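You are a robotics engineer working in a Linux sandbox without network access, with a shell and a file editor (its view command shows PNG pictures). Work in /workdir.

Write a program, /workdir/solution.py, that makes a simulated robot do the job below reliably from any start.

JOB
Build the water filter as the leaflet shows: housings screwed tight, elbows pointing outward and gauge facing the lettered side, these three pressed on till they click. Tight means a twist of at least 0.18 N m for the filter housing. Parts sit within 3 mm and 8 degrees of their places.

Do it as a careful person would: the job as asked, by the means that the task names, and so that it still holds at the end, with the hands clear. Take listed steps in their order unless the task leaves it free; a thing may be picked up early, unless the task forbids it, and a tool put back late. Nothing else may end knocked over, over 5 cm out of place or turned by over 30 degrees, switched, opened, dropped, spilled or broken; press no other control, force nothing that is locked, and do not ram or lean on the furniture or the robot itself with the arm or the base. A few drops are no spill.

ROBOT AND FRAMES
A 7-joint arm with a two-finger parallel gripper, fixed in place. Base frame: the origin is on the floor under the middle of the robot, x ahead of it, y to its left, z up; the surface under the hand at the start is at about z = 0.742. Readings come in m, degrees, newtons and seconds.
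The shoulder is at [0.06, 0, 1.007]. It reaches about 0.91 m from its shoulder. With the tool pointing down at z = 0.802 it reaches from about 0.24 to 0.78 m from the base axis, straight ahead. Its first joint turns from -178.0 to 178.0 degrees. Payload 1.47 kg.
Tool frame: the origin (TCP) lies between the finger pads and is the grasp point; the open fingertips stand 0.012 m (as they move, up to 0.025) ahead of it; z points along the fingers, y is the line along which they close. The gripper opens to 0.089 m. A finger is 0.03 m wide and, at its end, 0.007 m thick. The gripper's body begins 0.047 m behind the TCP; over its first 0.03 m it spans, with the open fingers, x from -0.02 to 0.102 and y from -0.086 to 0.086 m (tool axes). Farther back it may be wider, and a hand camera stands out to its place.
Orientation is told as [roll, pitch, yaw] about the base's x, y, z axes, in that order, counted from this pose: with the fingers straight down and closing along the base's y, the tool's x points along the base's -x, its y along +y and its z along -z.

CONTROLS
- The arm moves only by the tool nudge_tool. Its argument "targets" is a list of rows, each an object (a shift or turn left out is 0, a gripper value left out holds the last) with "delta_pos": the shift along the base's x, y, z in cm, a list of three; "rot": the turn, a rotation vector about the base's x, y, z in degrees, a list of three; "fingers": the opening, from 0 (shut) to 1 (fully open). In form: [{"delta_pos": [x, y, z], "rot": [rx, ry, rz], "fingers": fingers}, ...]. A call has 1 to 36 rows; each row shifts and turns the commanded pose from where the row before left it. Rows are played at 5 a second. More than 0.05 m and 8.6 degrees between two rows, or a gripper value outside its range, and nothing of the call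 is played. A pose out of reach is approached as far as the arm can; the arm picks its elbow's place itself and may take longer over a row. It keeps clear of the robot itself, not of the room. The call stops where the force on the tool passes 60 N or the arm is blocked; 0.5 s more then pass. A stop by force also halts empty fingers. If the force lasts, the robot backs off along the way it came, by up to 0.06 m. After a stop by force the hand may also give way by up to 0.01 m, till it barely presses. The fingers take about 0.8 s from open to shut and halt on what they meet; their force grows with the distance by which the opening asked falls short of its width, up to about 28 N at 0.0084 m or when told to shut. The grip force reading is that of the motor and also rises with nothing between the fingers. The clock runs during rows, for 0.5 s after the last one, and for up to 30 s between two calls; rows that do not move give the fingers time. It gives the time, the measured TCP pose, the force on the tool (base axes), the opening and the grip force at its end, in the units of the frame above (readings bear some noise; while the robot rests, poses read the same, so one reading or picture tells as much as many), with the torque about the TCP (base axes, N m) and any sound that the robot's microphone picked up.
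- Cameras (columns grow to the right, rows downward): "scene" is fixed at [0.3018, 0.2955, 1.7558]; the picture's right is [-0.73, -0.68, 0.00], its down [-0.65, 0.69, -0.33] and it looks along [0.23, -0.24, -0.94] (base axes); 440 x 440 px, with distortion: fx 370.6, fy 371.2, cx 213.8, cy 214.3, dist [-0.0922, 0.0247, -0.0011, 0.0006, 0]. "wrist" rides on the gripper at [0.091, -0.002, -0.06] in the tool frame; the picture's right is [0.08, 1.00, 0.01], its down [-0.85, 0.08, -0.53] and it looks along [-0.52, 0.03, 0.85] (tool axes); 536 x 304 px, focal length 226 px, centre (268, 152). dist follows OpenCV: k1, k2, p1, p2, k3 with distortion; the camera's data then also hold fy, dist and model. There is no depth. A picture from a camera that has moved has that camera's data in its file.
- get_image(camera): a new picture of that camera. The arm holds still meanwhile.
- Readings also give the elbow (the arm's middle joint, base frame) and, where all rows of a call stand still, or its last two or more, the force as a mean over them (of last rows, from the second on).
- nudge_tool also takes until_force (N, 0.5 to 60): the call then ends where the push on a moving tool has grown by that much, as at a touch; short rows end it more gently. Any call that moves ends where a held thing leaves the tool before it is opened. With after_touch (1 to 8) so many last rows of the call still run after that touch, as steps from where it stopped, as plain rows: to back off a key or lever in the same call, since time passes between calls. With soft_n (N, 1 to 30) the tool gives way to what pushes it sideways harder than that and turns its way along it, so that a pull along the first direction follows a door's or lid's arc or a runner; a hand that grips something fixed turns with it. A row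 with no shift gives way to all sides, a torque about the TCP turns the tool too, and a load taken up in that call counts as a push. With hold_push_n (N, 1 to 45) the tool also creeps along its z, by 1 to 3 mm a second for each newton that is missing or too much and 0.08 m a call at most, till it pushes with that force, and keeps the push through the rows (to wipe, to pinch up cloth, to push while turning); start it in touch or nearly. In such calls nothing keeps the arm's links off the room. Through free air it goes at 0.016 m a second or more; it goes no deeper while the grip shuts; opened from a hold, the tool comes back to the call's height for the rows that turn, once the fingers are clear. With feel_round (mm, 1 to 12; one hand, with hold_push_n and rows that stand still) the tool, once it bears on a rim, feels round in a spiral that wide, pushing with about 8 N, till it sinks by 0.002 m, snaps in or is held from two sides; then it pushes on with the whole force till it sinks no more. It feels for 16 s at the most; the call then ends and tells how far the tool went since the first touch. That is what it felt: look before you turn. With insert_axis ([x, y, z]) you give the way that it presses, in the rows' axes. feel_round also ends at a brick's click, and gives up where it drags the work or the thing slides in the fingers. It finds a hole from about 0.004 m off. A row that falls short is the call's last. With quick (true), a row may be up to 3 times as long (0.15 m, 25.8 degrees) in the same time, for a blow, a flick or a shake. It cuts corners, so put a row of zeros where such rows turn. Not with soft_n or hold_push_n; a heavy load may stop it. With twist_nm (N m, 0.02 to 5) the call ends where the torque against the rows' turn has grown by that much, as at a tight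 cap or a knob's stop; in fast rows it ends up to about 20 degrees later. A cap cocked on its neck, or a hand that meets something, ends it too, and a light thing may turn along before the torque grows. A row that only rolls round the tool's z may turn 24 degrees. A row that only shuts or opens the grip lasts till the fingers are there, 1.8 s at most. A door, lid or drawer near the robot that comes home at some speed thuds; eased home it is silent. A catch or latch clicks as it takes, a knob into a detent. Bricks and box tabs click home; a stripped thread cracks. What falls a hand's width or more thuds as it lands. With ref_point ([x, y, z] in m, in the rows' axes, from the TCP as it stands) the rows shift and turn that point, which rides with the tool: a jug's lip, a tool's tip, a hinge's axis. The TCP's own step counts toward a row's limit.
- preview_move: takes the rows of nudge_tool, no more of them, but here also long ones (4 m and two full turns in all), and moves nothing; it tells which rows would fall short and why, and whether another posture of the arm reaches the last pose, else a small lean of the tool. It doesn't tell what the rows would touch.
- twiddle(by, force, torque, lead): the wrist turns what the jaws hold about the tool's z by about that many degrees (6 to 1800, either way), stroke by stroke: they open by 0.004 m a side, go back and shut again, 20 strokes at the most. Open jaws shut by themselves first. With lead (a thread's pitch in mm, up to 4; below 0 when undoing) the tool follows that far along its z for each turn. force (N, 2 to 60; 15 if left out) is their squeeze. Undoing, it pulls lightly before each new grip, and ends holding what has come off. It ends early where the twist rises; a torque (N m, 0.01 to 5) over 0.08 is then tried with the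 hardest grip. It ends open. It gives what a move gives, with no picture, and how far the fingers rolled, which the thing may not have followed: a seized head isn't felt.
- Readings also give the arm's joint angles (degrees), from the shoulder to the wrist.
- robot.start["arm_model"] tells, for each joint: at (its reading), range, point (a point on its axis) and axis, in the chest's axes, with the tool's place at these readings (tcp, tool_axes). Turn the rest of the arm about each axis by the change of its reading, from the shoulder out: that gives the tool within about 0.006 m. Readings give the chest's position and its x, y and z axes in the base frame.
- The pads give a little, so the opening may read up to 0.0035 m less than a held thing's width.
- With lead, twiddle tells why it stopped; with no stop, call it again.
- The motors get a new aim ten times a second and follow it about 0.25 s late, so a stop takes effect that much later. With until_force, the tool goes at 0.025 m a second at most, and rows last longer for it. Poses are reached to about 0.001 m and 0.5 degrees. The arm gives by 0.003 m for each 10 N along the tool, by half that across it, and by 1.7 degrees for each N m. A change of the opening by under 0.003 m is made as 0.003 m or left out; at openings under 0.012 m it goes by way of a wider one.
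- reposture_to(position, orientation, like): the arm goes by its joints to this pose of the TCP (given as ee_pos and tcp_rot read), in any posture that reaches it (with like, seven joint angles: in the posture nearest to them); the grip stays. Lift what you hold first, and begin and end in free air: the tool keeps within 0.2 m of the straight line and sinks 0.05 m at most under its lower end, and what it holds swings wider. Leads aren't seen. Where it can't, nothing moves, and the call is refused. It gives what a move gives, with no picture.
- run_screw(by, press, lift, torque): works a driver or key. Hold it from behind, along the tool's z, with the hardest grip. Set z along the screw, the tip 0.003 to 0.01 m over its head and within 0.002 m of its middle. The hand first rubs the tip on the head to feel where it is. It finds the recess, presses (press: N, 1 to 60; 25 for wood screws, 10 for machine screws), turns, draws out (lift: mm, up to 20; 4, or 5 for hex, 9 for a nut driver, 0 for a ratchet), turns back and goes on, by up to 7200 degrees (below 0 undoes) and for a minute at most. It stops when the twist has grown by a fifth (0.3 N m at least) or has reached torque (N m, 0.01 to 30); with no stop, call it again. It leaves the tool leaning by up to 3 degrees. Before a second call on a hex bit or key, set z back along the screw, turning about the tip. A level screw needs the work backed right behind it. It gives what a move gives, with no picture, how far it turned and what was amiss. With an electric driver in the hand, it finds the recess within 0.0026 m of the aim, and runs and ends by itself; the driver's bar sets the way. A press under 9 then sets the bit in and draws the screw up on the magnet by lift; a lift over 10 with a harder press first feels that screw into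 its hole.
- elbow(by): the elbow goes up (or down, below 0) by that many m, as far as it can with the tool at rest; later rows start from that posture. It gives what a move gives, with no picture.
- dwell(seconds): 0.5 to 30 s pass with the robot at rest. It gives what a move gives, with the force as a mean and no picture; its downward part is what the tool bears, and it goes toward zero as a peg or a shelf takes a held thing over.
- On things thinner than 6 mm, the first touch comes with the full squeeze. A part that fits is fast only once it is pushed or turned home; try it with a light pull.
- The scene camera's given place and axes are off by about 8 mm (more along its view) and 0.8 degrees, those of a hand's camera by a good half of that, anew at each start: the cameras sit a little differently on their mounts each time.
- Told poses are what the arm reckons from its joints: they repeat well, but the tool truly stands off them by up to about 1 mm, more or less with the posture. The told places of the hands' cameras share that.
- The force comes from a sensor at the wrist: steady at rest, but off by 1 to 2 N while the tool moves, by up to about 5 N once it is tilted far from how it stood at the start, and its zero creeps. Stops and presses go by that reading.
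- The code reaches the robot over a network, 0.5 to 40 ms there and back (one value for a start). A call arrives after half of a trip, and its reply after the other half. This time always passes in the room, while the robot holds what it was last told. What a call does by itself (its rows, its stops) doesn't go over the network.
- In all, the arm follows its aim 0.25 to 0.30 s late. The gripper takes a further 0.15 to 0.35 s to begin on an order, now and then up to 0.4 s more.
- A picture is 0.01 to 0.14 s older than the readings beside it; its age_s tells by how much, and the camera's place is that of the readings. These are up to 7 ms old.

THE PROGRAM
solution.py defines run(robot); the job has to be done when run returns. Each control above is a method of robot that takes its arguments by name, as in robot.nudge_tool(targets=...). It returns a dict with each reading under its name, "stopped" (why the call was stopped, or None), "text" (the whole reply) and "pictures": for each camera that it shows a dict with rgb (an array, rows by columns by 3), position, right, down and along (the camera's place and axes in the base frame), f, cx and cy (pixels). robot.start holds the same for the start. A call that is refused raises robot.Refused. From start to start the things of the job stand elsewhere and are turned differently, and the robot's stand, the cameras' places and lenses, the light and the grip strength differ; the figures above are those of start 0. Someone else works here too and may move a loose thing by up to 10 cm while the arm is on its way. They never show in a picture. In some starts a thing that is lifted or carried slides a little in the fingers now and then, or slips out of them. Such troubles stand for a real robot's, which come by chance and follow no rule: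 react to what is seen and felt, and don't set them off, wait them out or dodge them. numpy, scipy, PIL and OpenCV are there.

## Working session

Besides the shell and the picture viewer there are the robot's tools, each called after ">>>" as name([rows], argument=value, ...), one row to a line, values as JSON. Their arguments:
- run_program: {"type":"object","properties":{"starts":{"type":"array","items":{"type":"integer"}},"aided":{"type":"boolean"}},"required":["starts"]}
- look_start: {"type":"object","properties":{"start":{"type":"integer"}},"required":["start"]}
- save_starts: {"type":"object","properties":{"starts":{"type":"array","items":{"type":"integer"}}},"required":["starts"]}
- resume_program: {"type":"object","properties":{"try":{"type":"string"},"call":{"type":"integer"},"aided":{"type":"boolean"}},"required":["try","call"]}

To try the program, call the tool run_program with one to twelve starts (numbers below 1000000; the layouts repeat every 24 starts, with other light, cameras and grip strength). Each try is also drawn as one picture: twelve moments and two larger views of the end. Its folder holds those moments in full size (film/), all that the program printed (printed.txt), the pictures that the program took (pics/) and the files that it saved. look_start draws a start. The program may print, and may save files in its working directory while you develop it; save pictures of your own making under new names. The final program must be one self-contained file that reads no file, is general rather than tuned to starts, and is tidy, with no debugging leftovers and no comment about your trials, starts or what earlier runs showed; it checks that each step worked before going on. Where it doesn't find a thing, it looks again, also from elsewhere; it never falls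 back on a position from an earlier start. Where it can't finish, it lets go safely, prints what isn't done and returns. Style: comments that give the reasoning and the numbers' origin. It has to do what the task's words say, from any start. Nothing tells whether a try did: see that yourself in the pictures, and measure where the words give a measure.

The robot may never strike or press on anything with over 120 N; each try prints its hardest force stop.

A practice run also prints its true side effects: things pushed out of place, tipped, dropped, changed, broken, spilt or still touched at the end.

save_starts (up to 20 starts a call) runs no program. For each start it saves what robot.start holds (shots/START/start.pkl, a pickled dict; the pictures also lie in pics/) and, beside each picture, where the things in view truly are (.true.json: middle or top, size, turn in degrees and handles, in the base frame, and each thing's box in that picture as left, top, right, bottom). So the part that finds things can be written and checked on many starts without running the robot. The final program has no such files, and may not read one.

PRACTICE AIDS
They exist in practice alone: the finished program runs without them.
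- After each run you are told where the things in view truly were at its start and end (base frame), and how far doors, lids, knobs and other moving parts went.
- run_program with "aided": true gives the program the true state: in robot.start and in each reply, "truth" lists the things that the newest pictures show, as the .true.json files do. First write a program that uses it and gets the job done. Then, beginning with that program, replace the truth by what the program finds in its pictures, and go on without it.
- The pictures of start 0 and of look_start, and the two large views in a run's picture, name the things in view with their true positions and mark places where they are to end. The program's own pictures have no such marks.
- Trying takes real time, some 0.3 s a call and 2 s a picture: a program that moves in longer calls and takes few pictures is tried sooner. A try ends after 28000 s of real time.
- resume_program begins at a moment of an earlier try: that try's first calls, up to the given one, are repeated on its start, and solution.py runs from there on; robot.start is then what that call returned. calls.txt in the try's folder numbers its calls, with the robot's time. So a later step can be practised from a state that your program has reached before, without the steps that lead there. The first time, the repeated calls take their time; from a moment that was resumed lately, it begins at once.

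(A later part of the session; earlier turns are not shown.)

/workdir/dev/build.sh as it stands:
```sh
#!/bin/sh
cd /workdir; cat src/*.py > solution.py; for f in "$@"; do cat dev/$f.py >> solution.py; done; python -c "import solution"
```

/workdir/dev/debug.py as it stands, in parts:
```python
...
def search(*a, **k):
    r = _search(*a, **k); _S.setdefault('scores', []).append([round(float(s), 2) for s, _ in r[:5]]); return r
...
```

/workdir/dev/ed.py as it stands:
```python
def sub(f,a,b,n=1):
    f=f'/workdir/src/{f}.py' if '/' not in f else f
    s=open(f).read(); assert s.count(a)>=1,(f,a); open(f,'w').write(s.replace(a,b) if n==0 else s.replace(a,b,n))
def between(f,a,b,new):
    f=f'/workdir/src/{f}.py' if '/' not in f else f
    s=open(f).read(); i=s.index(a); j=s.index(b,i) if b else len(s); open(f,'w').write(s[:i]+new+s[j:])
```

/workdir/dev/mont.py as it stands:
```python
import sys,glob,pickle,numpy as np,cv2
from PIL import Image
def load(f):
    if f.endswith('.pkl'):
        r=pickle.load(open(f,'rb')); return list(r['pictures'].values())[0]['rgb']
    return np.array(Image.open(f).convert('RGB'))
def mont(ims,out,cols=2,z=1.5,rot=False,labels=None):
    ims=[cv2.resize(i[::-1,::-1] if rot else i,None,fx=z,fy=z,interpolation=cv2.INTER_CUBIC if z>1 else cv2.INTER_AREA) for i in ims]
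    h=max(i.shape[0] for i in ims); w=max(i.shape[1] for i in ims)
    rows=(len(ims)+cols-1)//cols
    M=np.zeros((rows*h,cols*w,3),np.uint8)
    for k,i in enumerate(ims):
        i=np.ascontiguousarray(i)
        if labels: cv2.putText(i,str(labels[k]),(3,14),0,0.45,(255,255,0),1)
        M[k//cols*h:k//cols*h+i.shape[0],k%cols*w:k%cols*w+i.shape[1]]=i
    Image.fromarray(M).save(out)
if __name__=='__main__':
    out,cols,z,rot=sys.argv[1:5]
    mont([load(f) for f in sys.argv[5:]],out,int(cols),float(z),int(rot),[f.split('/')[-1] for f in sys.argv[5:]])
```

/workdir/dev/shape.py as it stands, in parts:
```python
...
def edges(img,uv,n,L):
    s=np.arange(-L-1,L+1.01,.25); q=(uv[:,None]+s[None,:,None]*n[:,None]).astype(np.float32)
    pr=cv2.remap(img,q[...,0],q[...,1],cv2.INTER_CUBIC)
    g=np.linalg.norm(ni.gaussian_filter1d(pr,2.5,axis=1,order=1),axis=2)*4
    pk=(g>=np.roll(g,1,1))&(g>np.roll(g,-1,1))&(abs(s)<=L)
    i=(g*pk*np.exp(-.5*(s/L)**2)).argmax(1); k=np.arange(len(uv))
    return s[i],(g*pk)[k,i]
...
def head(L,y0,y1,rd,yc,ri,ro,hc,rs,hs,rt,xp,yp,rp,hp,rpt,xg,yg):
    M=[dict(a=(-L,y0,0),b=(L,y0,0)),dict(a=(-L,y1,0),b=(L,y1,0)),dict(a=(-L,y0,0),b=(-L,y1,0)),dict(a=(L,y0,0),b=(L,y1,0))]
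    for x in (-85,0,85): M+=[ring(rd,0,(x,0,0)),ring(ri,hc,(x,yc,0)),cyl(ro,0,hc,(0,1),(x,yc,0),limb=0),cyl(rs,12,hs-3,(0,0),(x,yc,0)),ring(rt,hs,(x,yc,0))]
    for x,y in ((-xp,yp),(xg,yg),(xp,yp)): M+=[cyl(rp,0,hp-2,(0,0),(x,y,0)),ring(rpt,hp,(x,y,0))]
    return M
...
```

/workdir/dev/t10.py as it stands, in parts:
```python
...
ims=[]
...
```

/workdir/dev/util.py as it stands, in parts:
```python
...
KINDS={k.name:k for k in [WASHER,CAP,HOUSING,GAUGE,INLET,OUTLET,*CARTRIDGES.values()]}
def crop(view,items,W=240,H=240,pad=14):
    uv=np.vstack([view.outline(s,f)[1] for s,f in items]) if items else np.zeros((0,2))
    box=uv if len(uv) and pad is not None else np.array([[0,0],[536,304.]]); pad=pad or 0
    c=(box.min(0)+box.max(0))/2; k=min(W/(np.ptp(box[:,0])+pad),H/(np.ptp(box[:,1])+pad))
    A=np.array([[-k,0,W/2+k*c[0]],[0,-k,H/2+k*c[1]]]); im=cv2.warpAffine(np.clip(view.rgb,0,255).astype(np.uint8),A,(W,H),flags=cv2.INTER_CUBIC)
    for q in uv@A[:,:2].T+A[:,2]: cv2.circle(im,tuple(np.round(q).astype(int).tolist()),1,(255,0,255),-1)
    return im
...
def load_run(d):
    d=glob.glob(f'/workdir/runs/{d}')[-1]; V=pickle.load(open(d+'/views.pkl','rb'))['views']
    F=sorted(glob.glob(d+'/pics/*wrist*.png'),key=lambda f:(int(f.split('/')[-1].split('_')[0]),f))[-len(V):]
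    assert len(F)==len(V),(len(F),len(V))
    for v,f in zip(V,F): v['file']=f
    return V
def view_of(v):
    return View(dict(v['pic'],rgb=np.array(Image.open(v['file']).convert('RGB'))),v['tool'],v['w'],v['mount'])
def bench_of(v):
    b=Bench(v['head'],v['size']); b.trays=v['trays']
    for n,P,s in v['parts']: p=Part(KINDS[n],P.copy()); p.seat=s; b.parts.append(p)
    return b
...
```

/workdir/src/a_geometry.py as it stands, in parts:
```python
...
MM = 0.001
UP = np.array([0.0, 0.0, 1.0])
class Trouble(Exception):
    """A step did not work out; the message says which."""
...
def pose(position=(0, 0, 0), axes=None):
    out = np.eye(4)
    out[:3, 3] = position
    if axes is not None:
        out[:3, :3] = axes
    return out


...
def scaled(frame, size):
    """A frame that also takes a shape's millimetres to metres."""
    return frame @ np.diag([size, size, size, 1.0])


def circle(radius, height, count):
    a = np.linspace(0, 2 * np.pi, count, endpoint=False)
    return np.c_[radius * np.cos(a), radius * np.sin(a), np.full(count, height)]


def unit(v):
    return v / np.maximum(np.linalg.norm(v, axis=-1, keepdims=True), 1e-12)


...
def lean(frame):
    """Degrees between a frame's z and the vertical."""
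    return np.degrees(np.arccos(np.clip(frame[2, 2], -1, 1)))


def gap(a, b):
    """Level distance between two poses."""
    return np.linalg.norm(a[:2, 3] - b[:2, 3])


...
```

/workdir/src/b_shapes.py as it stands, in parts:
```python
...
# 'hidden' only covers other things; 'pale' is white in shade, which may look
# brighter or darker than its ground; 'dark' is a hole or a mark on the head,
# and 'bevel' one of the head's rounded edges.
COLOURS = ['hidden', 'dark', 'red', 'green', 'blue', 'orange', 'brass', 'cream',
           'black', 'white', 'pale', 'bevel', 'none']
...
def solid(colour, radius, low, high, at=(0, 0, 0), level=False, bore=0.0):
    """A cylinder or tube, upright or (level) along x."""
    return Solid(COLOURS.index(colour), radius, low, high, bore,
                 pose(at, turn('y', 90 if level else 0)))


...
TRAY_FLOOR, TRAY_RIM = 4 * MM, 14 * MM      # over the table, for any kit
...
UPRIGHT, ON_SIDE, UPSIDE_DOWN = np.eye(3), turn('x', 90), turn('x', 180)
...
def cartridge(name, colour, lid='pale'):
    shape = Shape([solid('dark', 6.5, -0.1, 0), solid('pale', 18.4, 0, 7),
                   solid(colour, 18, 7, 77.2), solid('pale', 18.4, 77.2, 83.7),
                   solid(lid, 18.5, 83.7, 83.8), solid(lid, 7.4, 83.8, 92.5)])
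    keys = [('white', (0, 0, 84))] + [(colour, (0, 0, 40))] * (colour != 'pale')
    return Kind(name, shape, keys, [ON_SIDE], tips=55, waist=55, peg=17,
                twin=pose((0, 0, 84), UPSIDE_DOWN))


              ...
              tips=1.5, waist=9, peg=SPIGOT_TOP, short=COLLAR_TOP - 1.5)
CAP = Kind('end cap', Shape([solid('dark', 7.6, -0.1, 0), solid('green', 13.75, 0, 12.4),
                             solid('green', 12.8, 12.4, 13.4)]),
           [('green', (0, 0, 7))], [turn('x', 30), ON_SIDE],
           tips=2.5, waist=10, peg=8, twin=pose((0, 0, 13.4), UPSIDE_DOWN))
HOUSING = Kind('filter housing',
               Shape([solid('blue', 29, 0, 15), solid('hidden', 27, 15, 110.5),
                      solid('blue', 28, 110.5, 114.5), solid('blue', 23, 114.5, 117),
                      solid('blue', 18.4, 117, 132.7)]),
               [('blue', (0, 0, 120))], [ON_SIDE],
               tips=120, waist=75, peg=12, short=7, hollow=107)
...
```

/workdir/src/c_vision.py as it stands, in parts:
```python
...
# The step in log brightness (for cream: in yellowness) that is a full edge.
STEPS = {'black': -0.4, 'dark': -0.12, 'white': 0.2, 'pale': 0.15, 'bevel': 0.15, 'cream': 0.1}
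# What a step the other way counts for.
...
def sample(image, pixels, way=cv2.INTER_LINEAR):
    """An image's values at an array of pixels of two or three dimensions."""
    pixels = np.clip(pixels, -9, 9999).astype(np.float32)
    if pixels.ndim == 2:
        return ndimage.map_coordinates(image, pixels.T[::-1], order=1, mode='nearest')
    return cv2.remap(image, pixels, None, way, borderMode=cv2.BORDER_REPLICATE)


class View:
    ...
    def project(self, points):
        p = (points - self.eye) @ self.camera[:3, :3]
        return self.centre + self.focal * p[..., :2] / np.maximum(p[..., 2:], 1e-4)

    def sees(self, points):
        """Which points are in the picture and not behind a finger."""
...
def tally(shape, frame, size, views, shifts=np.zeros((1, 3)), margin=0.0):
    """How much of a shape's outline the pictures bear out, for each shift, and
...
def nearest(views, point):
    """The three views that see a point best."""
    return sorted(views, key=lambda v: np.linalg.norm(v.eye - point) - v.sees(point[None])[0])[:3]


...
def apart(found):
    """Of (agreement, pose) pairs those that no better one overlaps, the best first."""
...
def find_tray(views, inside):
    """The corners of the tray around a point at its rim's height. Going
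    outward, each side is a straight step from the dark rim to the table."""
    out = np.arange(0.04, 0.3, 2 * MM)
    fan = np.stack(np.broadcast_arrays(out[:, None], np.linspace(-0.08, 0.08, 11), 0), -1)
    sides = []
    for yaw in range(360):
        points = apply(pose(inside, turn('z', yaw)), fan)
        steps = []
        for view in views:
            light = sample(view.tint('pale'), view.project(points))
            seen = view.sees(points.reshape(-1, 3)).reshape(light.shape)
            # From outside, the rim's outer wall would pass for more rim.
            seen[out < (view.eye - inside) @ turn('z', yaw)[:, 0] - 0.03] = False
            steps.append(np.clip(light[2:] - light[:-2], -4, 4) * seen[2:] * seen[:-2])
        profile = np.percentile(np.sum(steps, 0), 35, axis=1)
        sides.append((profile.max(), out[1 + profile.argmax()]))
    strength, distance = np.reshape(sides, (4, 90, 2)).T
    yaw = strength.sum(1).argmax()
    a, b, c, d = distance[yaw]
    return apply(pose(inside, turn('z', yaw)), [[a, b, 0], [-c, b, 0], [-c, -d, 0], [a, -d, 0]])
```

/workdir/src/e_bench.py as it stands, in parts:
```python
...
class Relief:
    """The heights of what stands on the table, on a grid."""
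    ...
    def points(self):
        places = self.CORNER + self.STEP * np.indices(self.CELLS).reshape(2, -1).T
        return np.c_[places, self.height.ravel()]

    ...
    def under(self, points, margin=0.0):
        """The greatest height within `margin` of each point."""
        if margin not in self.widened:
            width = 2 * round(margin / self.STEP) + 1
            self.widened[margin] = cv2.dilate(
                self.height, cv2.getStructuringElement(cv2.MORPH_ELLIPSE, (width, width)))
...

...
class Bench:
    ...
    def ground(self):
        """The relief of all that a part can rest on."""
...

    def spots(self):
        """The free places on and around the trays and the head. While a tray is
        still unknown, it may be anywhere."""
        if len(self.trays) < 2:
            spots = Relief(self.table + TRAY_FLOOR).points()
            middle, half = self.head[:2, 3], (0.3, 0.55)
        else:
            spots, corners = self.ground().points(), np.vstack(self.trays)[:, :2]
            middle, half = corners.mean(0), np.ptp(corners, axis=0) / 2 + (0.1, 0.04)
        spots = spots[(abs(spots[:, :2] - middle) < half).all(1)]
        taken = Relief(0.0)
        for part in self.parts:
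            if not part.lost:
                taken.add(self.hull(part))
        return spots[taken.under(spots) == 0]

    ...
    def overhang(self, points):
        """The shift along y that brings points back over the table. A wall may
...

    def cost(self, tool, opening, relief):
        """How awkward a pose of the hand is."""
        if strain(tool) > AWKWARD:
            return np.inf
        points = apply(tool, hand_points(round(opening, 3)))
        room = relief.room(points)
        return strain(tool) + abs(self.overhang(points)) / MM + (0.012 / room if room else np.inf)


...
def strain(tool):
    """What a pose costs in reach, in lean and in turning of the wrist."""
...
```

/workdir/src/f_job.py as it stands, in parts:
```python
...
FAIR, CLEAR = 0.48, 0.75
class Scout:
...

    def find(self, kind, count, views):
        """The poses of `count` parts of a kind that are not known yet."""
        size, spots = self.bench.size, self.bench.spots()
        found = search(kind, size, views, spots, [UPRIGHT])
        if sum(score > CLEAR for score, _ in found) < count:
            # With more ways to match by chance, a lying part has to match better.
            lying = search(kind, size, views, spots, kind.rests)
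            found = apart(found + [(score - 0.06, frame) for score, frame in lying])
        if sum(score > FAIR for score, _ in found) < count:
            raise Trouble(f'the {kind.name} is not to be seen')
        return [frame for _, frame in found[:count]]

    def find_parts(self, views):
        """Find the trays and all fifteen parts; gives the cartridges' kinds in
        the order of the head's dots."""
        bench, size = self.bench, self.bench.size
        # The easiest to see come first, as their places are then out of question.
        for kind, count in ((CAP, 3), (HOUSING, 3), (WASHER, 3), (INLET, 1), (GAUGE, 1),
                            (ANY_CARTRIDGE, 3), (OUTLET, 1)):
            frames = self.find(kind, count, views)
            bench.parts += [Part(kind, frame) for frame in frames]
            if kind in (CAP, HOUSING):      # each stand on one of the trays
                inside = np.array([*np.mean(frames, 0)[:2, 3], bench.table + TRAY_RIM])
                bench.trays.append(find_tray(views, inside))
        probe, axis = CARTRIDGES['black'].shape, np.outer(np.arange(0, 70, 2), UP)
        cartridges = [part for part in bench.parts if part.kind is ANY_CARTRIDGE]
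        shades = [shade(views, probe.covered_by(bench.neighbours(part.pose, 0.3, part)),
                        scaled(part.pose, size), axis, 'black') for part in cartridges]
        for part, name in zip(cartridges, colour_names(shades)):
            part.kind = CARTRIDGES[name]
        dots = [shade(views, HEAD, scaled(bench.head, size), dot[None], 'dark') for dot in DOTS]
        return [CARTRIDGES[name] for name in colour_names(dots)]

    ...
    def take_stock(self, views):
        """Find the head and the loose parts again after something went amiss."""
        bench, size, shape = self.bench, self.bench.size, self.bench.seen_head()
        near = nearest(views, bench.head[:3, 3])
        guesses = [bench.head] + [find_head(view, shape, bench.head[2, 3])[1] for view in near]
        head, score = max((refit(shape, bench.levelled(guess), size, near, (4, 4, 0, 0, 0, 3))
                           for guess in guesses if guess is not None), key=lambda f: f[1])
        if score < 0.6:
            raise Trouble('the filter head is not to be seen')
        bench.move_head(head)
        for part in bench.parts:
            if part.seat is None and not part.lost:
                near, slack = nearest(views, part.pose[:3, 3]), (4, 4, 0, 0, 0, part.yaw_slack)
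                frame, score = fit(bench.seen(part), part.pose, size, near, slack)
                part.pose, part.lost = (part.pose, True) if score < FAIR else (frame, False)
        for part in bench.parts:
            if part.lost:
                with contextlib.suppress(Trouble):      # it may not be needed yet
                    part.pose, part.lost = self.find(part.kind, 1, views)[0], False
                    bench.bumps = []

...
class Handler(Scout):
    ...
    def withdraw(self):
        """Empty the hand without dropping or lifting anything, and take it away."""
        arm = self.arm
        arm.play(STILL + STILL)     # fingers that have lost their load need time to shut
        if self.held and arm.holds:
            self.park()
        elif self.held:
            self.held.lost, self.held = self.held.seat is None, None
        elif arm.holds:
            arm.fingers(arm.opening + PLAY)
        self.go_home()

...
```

```bash
cd /workdir && sed -i 's/part\.yaw_slack/part.kind.yaw_slack/' src/f_job.py && cat > dev/lint.py <<'EOF'
import ast,builtins,glob,re,dataclasses
src=''.join(open(f).read() for f in sorted(glob.glob('/workdir/src/*.py'))); T=ast.parse(src); G={}; exec(src,G)
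stores={n.id for n in ast.walk(T) if isinstance(n,ast.Name) and isinstance(n.ctx,ast.Store)}
def fn_check(fn):
    loc={a.arg for x in ast.walk(fn) if isinstance(x,ast.arguments) for a in x.args+x.kwonlyargs+[y for y in (x.vararg,x.kwarg) if y]}
    st={n.id for n in ast.walk(fn) if isinstance(n,ast.Name) and isinstance(n.ctx,ast.Store)}|{n.name for n in ast.walk(fn) if isinstance(n,(ast.FunctionDef,ast.ExceptHandler)) and n is not fn}
    ld={n.id for n in ast.walk(fn) if isinstance(n,ast.Name) and isinstance(n.ctx,ast.Load)}
    for n in ld-loc-st-set(G)-set(dir(builtins)): print('undefined',fn.name,n)
    for n in (st|loc)-ld-{'_','self',None}: print('unused local',fn.name,n)
def attrs(c):
    out=set(dir(G[c]))|set(getattr(G[c],'__annotations__',{}))
    for n in T.body:
        if isinstance(n,ast.ClassDef) and issubclass(G[c],G[n.name]): out|={x.attr for x in ast.walk(n) if isinstance(x,ast.Attribute) and isinstance(x.ctx,ast.Store) and getattr(x.value,'id','')=='self'}
    return out
M=dict(part='Part',held='Part',kind='Kind',arm='Arm',bench='Bench',view='View',relief='Relief',grip='Grip',shape='Shape',knob='Grip',press='Press',builder='Builder')
for top in T.body:
    for fn in ([top] if isinstance(top,ast.FunctionDef) else [x for x in getattr(top,'body',[]) if isinstance(x,ast.FunctionDef)]): fn_check(fn)
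    for n in ast.walk(top):
        if isinstance(n,ast.Attribute):
            o=getattr(n.value,'id',None) or getattr(n.value,'attr',None); c=top.name if o=='self' else M.get(o)
            if c and n.attr not in attrs(c): print('attr',n.lineno,o,n.attr)
for n in ast.walk(T):
    if isinstance(n,(ast.FunctionDef,ast.ClassDef)) and not n.name.startswith('__') and n.name!='run' and len(re.findall(r'\b'+n.name+r'\b',src))<2: print('unused',n.name)
for n in G:
    if not n.startswith('__') and n!='run' and len(re.findall(r'\b'+n+r'\b',src))<2: print('unused',n)
for i,l in enumerate(src.split('\n')):
    if len(l)>100: print('long',i+1,l[:60])
EOF
python dev/lint.py; dev/build.sh debug; for s in 0 2 5; do grep -v '^    #' runs/017_start$s/log.txt | grep -E 'cpu|mount |trays|!!' | cut -c1-130; done
```

```text
   mount [-3.6 -0.5  6.3] [ 0.1  0.3 -0.3] size 0.9450  ERR [-0.7  0.1 -0.1 -0.1] tilt 0/0.0
   found end cap [[1.0, 1.0, 1.0]] cpu 1 [[485.0, 270.0, 746.0, 0], [513.0, 330.0, 746.0, 0], [549.0, 439.0, 746.0, 0]]
   found filter housing [[0.97, 0.96, 0.89]] cpu 1 [[553.0, -195.0, 746.0, 0], [538.0, -350.0, 746.0, 0], [569.0, -268.0, 746.0, 0
   found seat washer [[0.99, 0.97, 0.92]] cpu 1 [[416.0, 289.0, 746.0, 0], [435.0, 383.0, 746.0, 0], [449.0, 433.0, 746.0, 0]]
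   found inlet elbow [[0.98, 0.47, 0.44, 0.36, 0.35]] cpu 4 [[403.0, -203.0, 746.0, 0]]
   found pressure gauge [[0.82]] cpu 21 [[456.0, -261.0, 746.0, 0]]
   found cartridge [[0.98, 0.92, 0.86, 0.63, 0.59]] cpu 4 [[584.0, 261.0, 746.0, 0], [599.0, 399.0, 747.0, 0], [603.0, 318.0, 746.
   found outlet elbow [[0.89, 0.74, 0.7, 0.69, 0.68]] cpu 22 [[385.0, -307.0, 747.0, 0]]
   trays [array([254., 302.]), array([252., 302.])]
END calls 47 pictures 18 cpu 62 lowest elbow (1.2649, 30) q3 107.1
   mount [0.4 2.8 7.4] [0.3 0.1 0.1] size 1.0633  ERR [-0.3 -0.3  0.7 -0.2] tilt 0/0.0
   found end cap [[1.0, 1.0, 1.0]] cpu 1 [[485.0, 277.0, 750.0, 0], [505.0, 375.0, 749.0, 0], [484.0, 447.0, 749.0, 0]]
   found filter housing [[0.97, 0.83, 0.77]] cpu 1 [[607.0, -193.0, 750.0, 0], [599.0, -275.0, 750.0, 0], [632.0, -342.0, 750.0, 0
   found seat washer [[1.0, 0.98, 0.96, 0.41]] cpu 1 [[415.0, 290.0, 749.0, 0], [406.0, 356.0, 750.0, 0], [441.0, 410.0, 750.0, 0]
   found inlet elbow [[1.0, 0.33]] cpu 3 [[450.0, -336.0, 750.0, 0]]
   found pressure gauge [[0.88, 0.33, 0.28]] cpu 10 [[523.0, -257.0, 749.0, 0]]
   found cartridge [[0.94, 0.93, 0.84, 0.47, 0.43]] cpu 3 [[584.0, 374.0, 751.0, 0], [577.0, 451.0, 751.0, 0], [574.0, 276.0, 750.
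   found outlet elbow [[0.89, 0.65, 0.64, 0.63, 0.59]] cpu 18 [[432.0, -229.0, 751.0, 0]]
   trays [array([300., 252.]), array([300., 302.])]
END calls 47 pictures 18 cpu 45 lowest elbow (1.252, 32) q3 97.5
   mount [ 0.2 -1.4  7.3] [-0.2 -0.2 -0.1] size 0.9808  ERR [0.  0.  0.1 0. ] tilt 0/0.0
   found end cap [[1.0, 1.0, 1.0]] cpu 1 [[454.0, 259.0, 743.0, 0], [470.0, 343.0, 743.0, 0], [477.0, 394.0, 756.0, 180]]
   found filter housing [[0.97, 0.9, 0.89]] cpu 1 [[498.0, -233.0, 743.0, 0], [485.0, -342.0, 743.0, 0], [458.0, -418.0, 743.0, 0]
   found seat washer [[1.0, 0.96, 0.9, 0.39]] cpu 1 [[408.0, 258.0, 743.0, 0], [381.0, 439.0, 743.0, 0], [410.0, 341.0, 743.0, 0]]
   found inlet elbow [[1.0, 0.47, 0.46, 0.43, 0.34]] cpu 4 [[335.0, -378.0, 743.0, 0]]
   found pressure gauge [[0.91, 0.32, 0.28]] cpu 21 [[367.0, -317.0, 742.0, 0]]
   found cartridge [[0.97, 0.97, 0.76, 0.6, 0.56]] cpu 3 [[537.0, 335.0, 743.0, 0], [577.0, 234.0, 743.0, 0], [566.0, 400.0, 744.0
   found outlet elbow [[0.91, 0.74, 0.71, 0.71, 0.66]] cpu 18 [[363.0, -226.0, 744.0, 0]]
   trays [array([272., 304.]), array([272., 306.])]
END calls 46 pictures 18 cpu 58 lowest elbow (1.1601, 32) q3 47.2
```

```bash
cd /workdir/dev && cat t10.py; grep 'found end cap' ../runs/017_start5/log.txt | cut -c1-120
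cat > t13.py <<'EOF'
# ortho mosaic of a run's overview with trays and the candidates of a kind:  t13.py KIND RUN[:firstview]...
from util import *
kind=KINDS[sys.argv[1]]; ims=[]
for r in sys.argv[2:]:
    r,_,f=r.partition(':'); V=load_run(r); f=int(f or 9); v=V[min(f+8,len(V)-1)]; W=[view_of(dict(x,mount=v['mount'])) for x in V[f:f+8]]
    b=bench_of(v)
    for p in b.parts: p.lost=p.kind is kind
    F=search(kind,b.size,W,b.spots(),[UPRIGHT])
    k=1.4e-3; X,Y=np.meshgrid(np.arange(.8,.25,-k),np.arange(.6,-.55,-k),indexing='ij'); G=np.stack([X,Y,0*X+b.table+TRAY_RIM],-1)
    D=np.array([np.linalg.norm(G-w.eye,axis=-1)+~w.sees(G.reshape(-1,3)).reshape(X.shape) for w in W]).argmin(0)
    im=np.zeros(G.shape,np.uint8)
    for i,w in enumerate(W): im[D==i]=np.clip(sample(w.rgb,w.project(G)),0,255)[D==i]
    px=lambda p:(int((.6-p[1])/k),int((.8-p[0])/k))
    for t in b.trays: cv2.polylines(im,[np.array([px(p) for p in t])],True,(0,255,0))
    for s,P in F[:7]: cv2.circle(im,px(P[:3,3]),8,(255,0,255)); cv2.putText(im,'%d'%(100*s),px(P[:3,3]+[0,-.012,0]),0,.4,(255,0,255))
    ims.append(im)
Image.fromarray(np.vstack(ims)).save('/workdir/tmp/m.png')
EOF
python t13.py 'outlet elbow' 017_start0 017_start2 017_start5
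```

```text
from util import *
ims=[]
for r in sys.argv[1:]:
    V=load_run(r); k=next(i for i,v in enumerate(V) if v['parts'] and len(v['parts'])==15); v=V[k]; b=bench_of(v)
    W=[view_of(dict(x,mount=v['mount'])) for x in V[k-11:k-6]]
    X,Y=np.meshgrid(np.arange(.82,.22,-.002),np.arange(.68,-.64,-.002),indexing='ij'); G=np.stack([X,Y,X*0+b.table+.014],-1)
    S=0;C=0
    for w in W:
        m=w.sees(G.reshape(-1,3)).reshape(X.shape)[...,None]/np.linalg.norm(G-w.eye,axis=2,keepdims=True)**12; S=S+m*sample(w.rgb,w.project(G)); C=C+m
    im=np.clip(S/np.maximum(C,1e-9),0,255).astype(np.uint8)
    for t in b.trays: cv2.polylines(im,[np.round(np.c_[.68-t[:,1],.82-t[:,0]]/.002).astype(np.int32)],True,(255,0,255))
    ims.append(im)
mont(ims,'tmp/m.png',2,1.0,False,sys.argv[1:])
   found end cap [[1.0, 1.0, 1.0]] cpu 1 [[454.0, 259.0, 743.0, 0], [470.0, 343.0, 743.0, 0], [477.0, 394.0, 756.0, 180]
   found end cap [454.1 259.2 742.7]  ERR [-0.9  0.2  0.7  0. ] tilt 0/0.0
   found end cap [470.  342.8 742.5]  ERR [0.  0.8 0.5 0. ] tilt 0/0.0
   found end cap [477.1 393.9 756. ]  ERR [ 0.1 -0.1 14.   0. ] tilt 0/180.0
```

View /workdir/tmp/m.png

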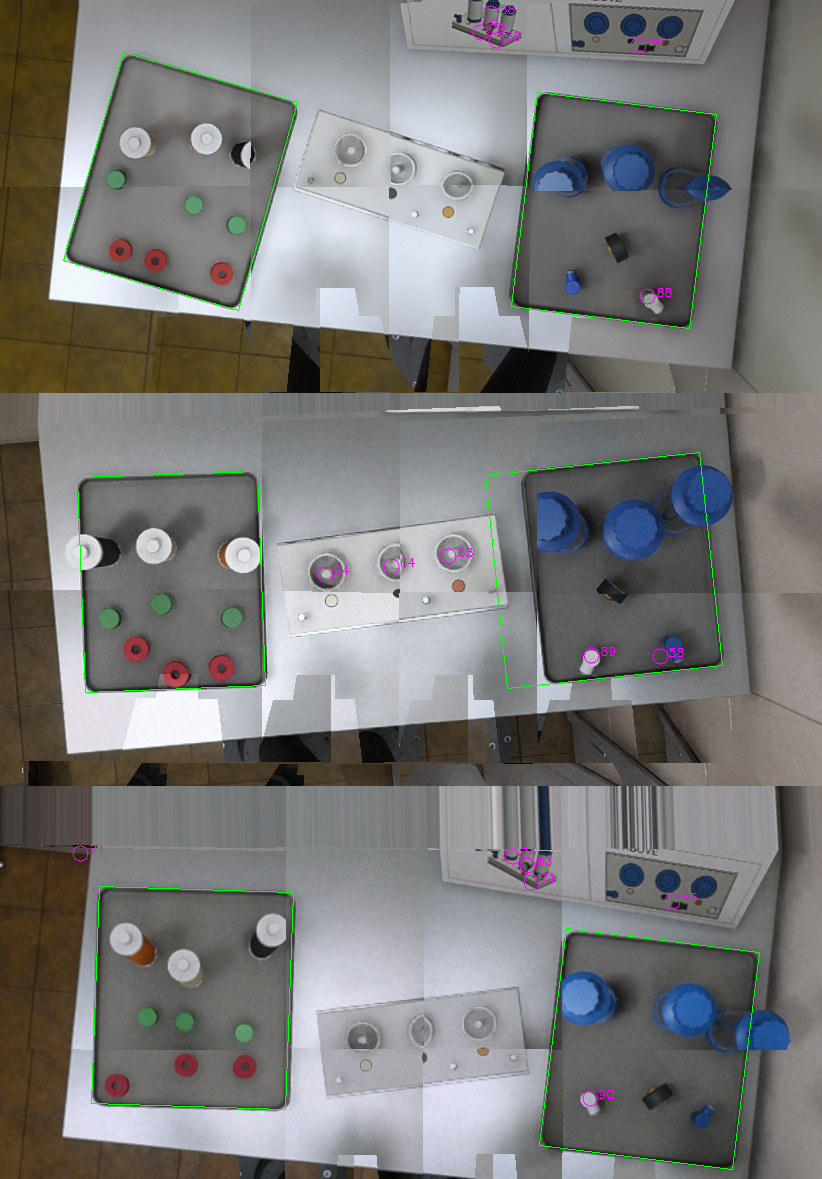

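```bash
cd /workdir/dev && cat > /tmp/q.py <<'EOF'
import sys; sys.path.insert(0,'/workdir/dev')
from util import *
ims=[]
for r in ('017_start5','017_start0'):
    V=load_run(r); v=V[17]; W=[view_of(dict(x,mount=v['mount'])) for x in V[9:17]]; b=bench_of(v)
    for p in b.parts:
        if p.kind.twin is not None:
            k=p.kind; tw=p.pose@pose(k.twin[:3,3]*b.size,k.twin[:3,:3]); N=nearest(W,p.pose[:3,3])
            print(k.name,[(round(lean(F)),round(float(tally(k.shape,F,b.size,N)[0][0])),round(tally(k.shape,F,b.size,N)[1])) for F in (p.pose,tw)])
            if k is CAP: ims.append(crop(N[0],[(k.shape,scaled(p.pose,b.size))],150,150))
Image.fromarray(np.hstack(ims)).save('/workdir/tmp/m.png')
EOF
python /tmp/q.py
```

```text
end cap [(0, 140, 140), (180, 162, 238)]
end cap [(0, 139, 139), (180, 168, 237)]
end cap [(180, 193, 236), (0, 139, 139)]
pressure gauge [(0, 241, 265), (0, 262, 401)]
sediment cartridge [(0, 281, 349), (180, 305, 444)]
carbon cartridge [(0, 298, 337), (180, 312, 399)]
softener cartridge [(0, 283, 353), (180, 323, 437)]
end cap [(0, 141, 141), (180, 167, 237)]
end cap [(0, 140, 140), (180, 167, 240)]
end cap [(0, 141, 141), (180, 169, 237)]
pressure gauge [(0, 351, 428), (0, 249, 311)]
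carbon cartridge [(0, 297, 345), (180, 326, 443)]
sediment cartridge [(0, 265, 341), (180, 289, 437)]
softener cartridge [(0, 230, 302), (180, 246, 390)]
```

View /workdir/tmp/m.png

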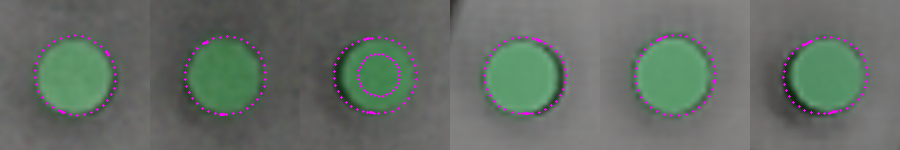

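```bash
cd /workdir && cat > /tmp/e3.py <<'EOF'
import sys; sys.path.insert(0,'dev')
from ed import *
sub('b_shapes',"""'dark' is a hole or a mark on the head,
# and 'bevel' one of the head's rounded edges.
COLOURS = ['hidden', 'dark',""","""'dark' is a mark on the head, and 'bevel'
# one of the head's rounded edges.
COLOURS = ['hidden', 'hole', 'dark',""")
sub('b_shapes',"solid('dark', 6.5,","solid('hole', 6.5,")
sub('b_shapes',"solid('dark', 7.6,","solid('hole', 7.6,")
sub('c_vision',"STEPS = {'black': -0.4, 'dark': -0.12, 'white'","STEPS = {'black': -0.4, 'hole': -0.35, 'dark': -0.12,\n         'white'")
sub('c_vision',"""        sides.append((profile.max(), out[1 + profile.argmax()]))
""","""        # The first strong step counts; the head's edge may follow it.
        first = np.argmax(profile > 0.45 * profile.max())
        peak = first + profile[first:first + 3].argmax()
        sides.append((profile[peak], out[1 + peak]))
""")
between('e_bench','    def spots(self):','        taken = Relief','''    def spots(self):
        """The free places on and around the trays and the head. While a tray is
        still unknown, it may be anywhere."""
        if len(self.trays) < 2:
            spots = Relief(self.table + TRAY_FLOOR).points()
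            spots = spots[(abs(spots - self.head[:3, 3]) < (0.3, 0.55, 1)).all(1)]
        else:
            spots, corners = self.ground().points(), np.vstack(self.trays)
            around = abs(spots - corners.mean(0)) < np.ptp(corners, axis=0) / 2 + (0.1, 0.06, 1)
            spots = spots[around.all(1) & (self.behind(spots) < 0)]
''')
sub('e_bench','''    def cost(self, tool, opening, relief):''','''    def behind(self, points):
        """How far points reach into where the leaflet may be. It stands at least
        2 cm behind the trays' far corners and leans back by 1 in 4 or more."""
        a, b = (corners[corners[:, 0].argmax()] for corners in self.trays)
        back = unit(np.cross(a - b, UP)) * np.sign(a[1] - b[1])
        return (points - a) @ (back - UP / 4) - 0.02

    def cost(self, tool, opening, relief):''')
sub('e_bench','''        return strain(tool) + abs(self.overhang(points)) / MM + (0.012 / room if room else np.inf)
''','''        beyond = abs(self.overhang(points)) + max(0.0, self.behind(points).max()) / 3
        return strain(tool) + beyond / MM + (0.012 / room if room else np.inf)
''')
between('f_job','    def find(self, kind, count, views):','    def find_parts','''    def find(self, kind, count, views, last=None):
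        """The poses of `count` parts of a kind that are not known yet. They are
        most likely on a tray, or near the pose where one was seen `last`."""
        bench, spots = self.bench, self.bench.spots()

        def doubt(frame):
            if last is not None:
                return 0.4 * gap(frame, last)
            return 0.1 * (abs(frame[2, 3] - bench.table - TRAY_FLOOR) > 0.015)

        found = []
        # With more ways to match by chance, a lying part has to match better.
        for rests, handicap in (([UPRIGHT], 0), (kind.rests, 0.06)):
            if sum(score > CLEAR for score, _ in found) < count:
                found = apart(found + [(score - handicap - doubt(frame), frame) for score, frame
                                       in search(kind, bench.size, views, spots, rests)])
        if sum(score > FAIR for score, _ in found) < count:
            raise Trouble(f'the {kind.name} is not to be seen')
        return [frame for _, frame in found[:count]]

''')
sub('f_job','self.find(part.kind, 1, views)[0], False','self.find(part.kind, 1, views, part.pose)[0], False')
EOF
python /tmp/e3.py; python dev/lint.py; dev/build.sh debug; cat > /tmp/q.py <<'EOF'
import sys; sys.path.insert(0,'/workdir/dev')
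from util import *
for r in ['017_start5','017_start0','017_start2']+[f'015_start{i}' for i in range(12)]:
    V=load_run(r); k=next(i for i,v in enumerate(V) if v['parts'] and len(v['parts'])==15); v=V[k]; b=bench_of(v)
    W=[view_of(dict(x,mount=v['mount'])) for x in (V[9:17] if r[2]=='7' else V[k-11:k-6])]
    T=[find_tray(W,np.array([*np.mean([p.pose for p in b.parts if p.kind is K],0)[:2,3],b.table+TRAY_RIM])) for K in (CAP,HOUSING)]
    print(r,[np.sort(np.linalg.norm(t[1:3]-t[:2],axis=1)*1e3) for t in T])
EOF
python /tmp/q.py
```

```text
017_start5 [array([272., 304.]), array([272., 306.])]
017_start0 [array([254., 302.]), array([252., 302.])]
017_start2 [array([252., 300.]), array([250., 300.])]
015_start0 [array([254., 300.]), array([252., 300.])]
015_start1 [array([258., 330.]), array([260., 332.])]
015_start2 [array([250., 298.]), array([252., 300.])]
015_start3 [array([282., 320.]), array([282., 322.])]
015_start4 [array([258., 322.]), array([262., 322.])]
015_start5 [array([272., 304.]), array([272., 306.])]
015_start6 [array([264., 316.]), array([268., 316.])]
015_start7 [array([270., 308.]), array([270., 306.])]
015_start8 [array([280., 314.]), array([280., 314.])]
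015_start9 [array([250., 330.]), array([252., 330.])]
015_start10 [array([268., 320.]), array([268., 318.])]
015_start11 [array([248., 308.]), array([246., 310.])]
```

```bash
cd /workdir && cat > /tmp/e4.py <<'EOF'
import sys; sys.path.insert(0,'dev')
from ed import *
sub('f_job',"""            return 0.1 * (abs(frame[2, 3] - bench.table - TRAY_FLOOR) > 0.015)
""","""            return 0.1 * (len(bench.trays) == 2 and not bench.on_tray(frame))
""")
sub('e_bench','''    def spots(self):''','''    def on_tray(self, frame):
        return abs(self.ground().under(frame[None, :3, 3])[0] - self.table - TRAY_FLOOR) < MM

    def spots(self):''')
sub('f_job','''                    part.pose, part.lost = self.find(part.kind, 1, views, part.pose)[0], False
                    bench.bumps = []
''','''                    part.pose = self.find(part.kind, 1, views, part.pose)[0]
                    part.lost, bench.bumps = False, []
''')
sub('f_job','''            self.held.lost, self.held = self.held.seat is None, None
''','''            part, self.held = self.held, None
            part.pose, part.lost = arm.tool @ np.linalg.inv(self.grip.tool), part.seat is None
''')
EOF
python /tmp/e4.py; python dev/lint.py; dev/build.sh debug
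```

```text
(no output)
```

>>> run_program(starts=[2,5], aided=true)

```text
start 2: the program ran to its end; ended at 1171 s after 570 calls; force stops 0; side effects: none; picture: runs/018_start2/film.png
truly, at the start (base frame, m): filter head middle [0.545, 0.051, 0.776], turned -82.0 degrees; seat washer middle [0.441, 0.41, 0.754], turned -102.0 degrees; end cap middle [0.484, 0.447, 0.756], turned -12.0 degrees; sediment cartridge middle [0.584, 0.374, 0.799], turned -153.0 degrees; seat washer middle [0.406, 0.355, 0.754], turned 130.0 degrees; end cap middle [0.505, 0.375, 0.756], turned 98.0 degrees; carbon cartridge middle [0.577, 0.451, 0.799], turned -154.0 degrees; seat washer middle [0.415, 0.29, 0.754], turned 31.0 degrees; end cap middle [0.486, 0.276, 0.756], turned 36.0 degrees; softener cartridge middle [0.574, 0.275, 0.799], turned 173.0 degrees; inlet elbow middle [0.445, -0.339, 0.767], turned 25.0 degrees; outlet elbow middle [0.427, -0.227, 0.767], turned 156.0 degrees; filter housing middle [0.607, -0.193, 0.82], turned 168.0 degrees; pressure gauge middle [0.523, -0.257, 0.78], turned 50.0 degrees; filter housing middle [0.599, -0.276, 0.82], turned 35.0 degrees; filter housing middle [0.632, -0.343, 0.82], turned -112.0 degrees
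truly, at the end (base frame, m): filter head middle [0.545, 0.05, 0.776], turned -82.0 degrees; end cap middle [0.553, 0.143, 0.886], turned 76.0 degrees; sediment cartridge middle [0.552, 0.143, 0.838], turned -176.0 degrees; end cap middle [0.565, 0.053, 0.886], turned 19.0 degrees; carbon cartridge middle [0.564, 0.053, 0.838], turned -38.0 degrees; end cap middle [0.577, -0.037, 0.886], turned -36.0 degrees; softener cartridge middle [0.576, -0.037, 0.838], turned 139.0 degrees; inlet elbow middle [0.485, 0.18, 0.797], turned -82.0 degrees; outlet elbow middle [0.522, -0.09, 0.797], turned -81.0 degrees; filter housing middle [0.552, 0.142, 0.85], turned -90.0 degrees; pressure gauge middle [0.507, 0.0, 0.81], turned -82.0 degrees; filter housing middle [0.564, 0.053, 0.85], turned 117.0 degrees; filter housing middle [0.576, -0.037, 0.85], turned -90.0 degrees; parts tray middle [0.555, -0.272, 0.752], turned -84.0 degrees
Trying again: the seat washer had to be drawn clear first.
Trying again: the seat washer has slid in the fingers.
The filter is built.

start 5: the program ran to its end; ended at 488 s after 256 calls; force stops 0; side effects: none; picture: runs/018_start5/film.png
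truly, at the start (base frame, m): filter head middle [0.441, 0.009, 0.767], turned -83.0 degrees; seat washer middle [0.381, 0.439, 0.747], turned 52.0 degrees; end cap middle [0.477, 0.394, 0.749], turned -121.0 degrees; sediment cartridge middle [0.536, 0.335, 0.788], turned 160.0 degrees; seat washer middle [0.41, 0.341, 0.747], turned -92.0 degrees; end cap middle [0.47, 0.342, 0.749], turned 131.0 degrees; carbon cartridge middle [0.577, 0.234, 0.788], turned 119.0 degrees; seat washer middle [0.407, 0.258, 0.747], turned 73.0 degrees; end cap middle [0.455, 0.259, 0.749], turned -126.0 degrees; softener cartridge middle [0.566, 0.4, 0.788], turned -4.0 degrees; inlet elbow middle [0.338, -0.38, 0.759], turned 144.0 degrees; outlet elbow middle [0.358, -0.229, 0.759], turned -154.0 degrees; filter housing middle [0.498, -0.234, 0.808], turned 172.0 degrees; pressure gauge middle [0.367, -0.317, 0.771], turned -56.0 degrees; filter housing middle [0.485, -0.343, 0.808], turned 121.0 degrees; filter housing middle [0.458, -0.418, 0.808], turned -34.0 degrees
truly, at the end (base frame, m): filter head middle [0.441, 0.009, 0.767], turned -83.0 degrees; seat washer middle [0.381, 0.439, 0.747], turned 52.0 degrees; end cap middle [0.477, 0.394, 0.749], turned -121.0 degrees; sediment cartridge middle [0.536, 0.335, 0.788], turned 160.0 degrees; seat washer middle [0.458, 0.011, 0.774], turned 125.0 degrees; end cap middle [0.47, 0.342, 0.749], turned 131.0 degrees; carbon cartridge middle [0.577, 0.234, 0.788], turned 119.0 degrees; seat washer middle [0.468, -0.071, 0.774], turned 48.0 degrees; end cap middle [0.455, 0.259, 0.749], turned -126.0 degrees; softener cartridge middle [0.566, 0.4, 0.788], turned -4.0 degrees; inlet elbow middle [0.338, -0.38, 0.759],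 turned 144.0 degrees; outlet elbow middle [0.358, -0.229, 0.759], turned -154.0 degrees; filter housing middle [0.498, -0.234, 0.808], turned 172.0 degrees; pressure gauge middle [0.367, -0.317, 0.771], turned -56.0 degrees; filter housing middle [0.485, -0.343, 0.808], turned 121.0 degrees; filter housing middle [0.458, -0.418, 0.808], turned -34.0 degrees
Trying again: there is no room to take the seat washer.
Trying again: there is no room to take the seat washer.
Trying again: there is no room to take the seat washer.
Trying again: there is no room to take the seat washer.
Trying again: there is no room to take the seat washer.
Trying again: there is no room to take the seat washer.
Trying again: there is no room to take the seat washer.
Trying again: there is no room to take the seat washer.
Trying again: there is no room to take the seat washer.
Not done: the seat washer could not be mounted. Still to mount: seat washer, softener cartridge, carbon cartridge, sediment cartridge, end cap, end cap, end cap, filter housing, filter housing, filter housing, inlet elbow, outlet elbow, pressure gauge.
```

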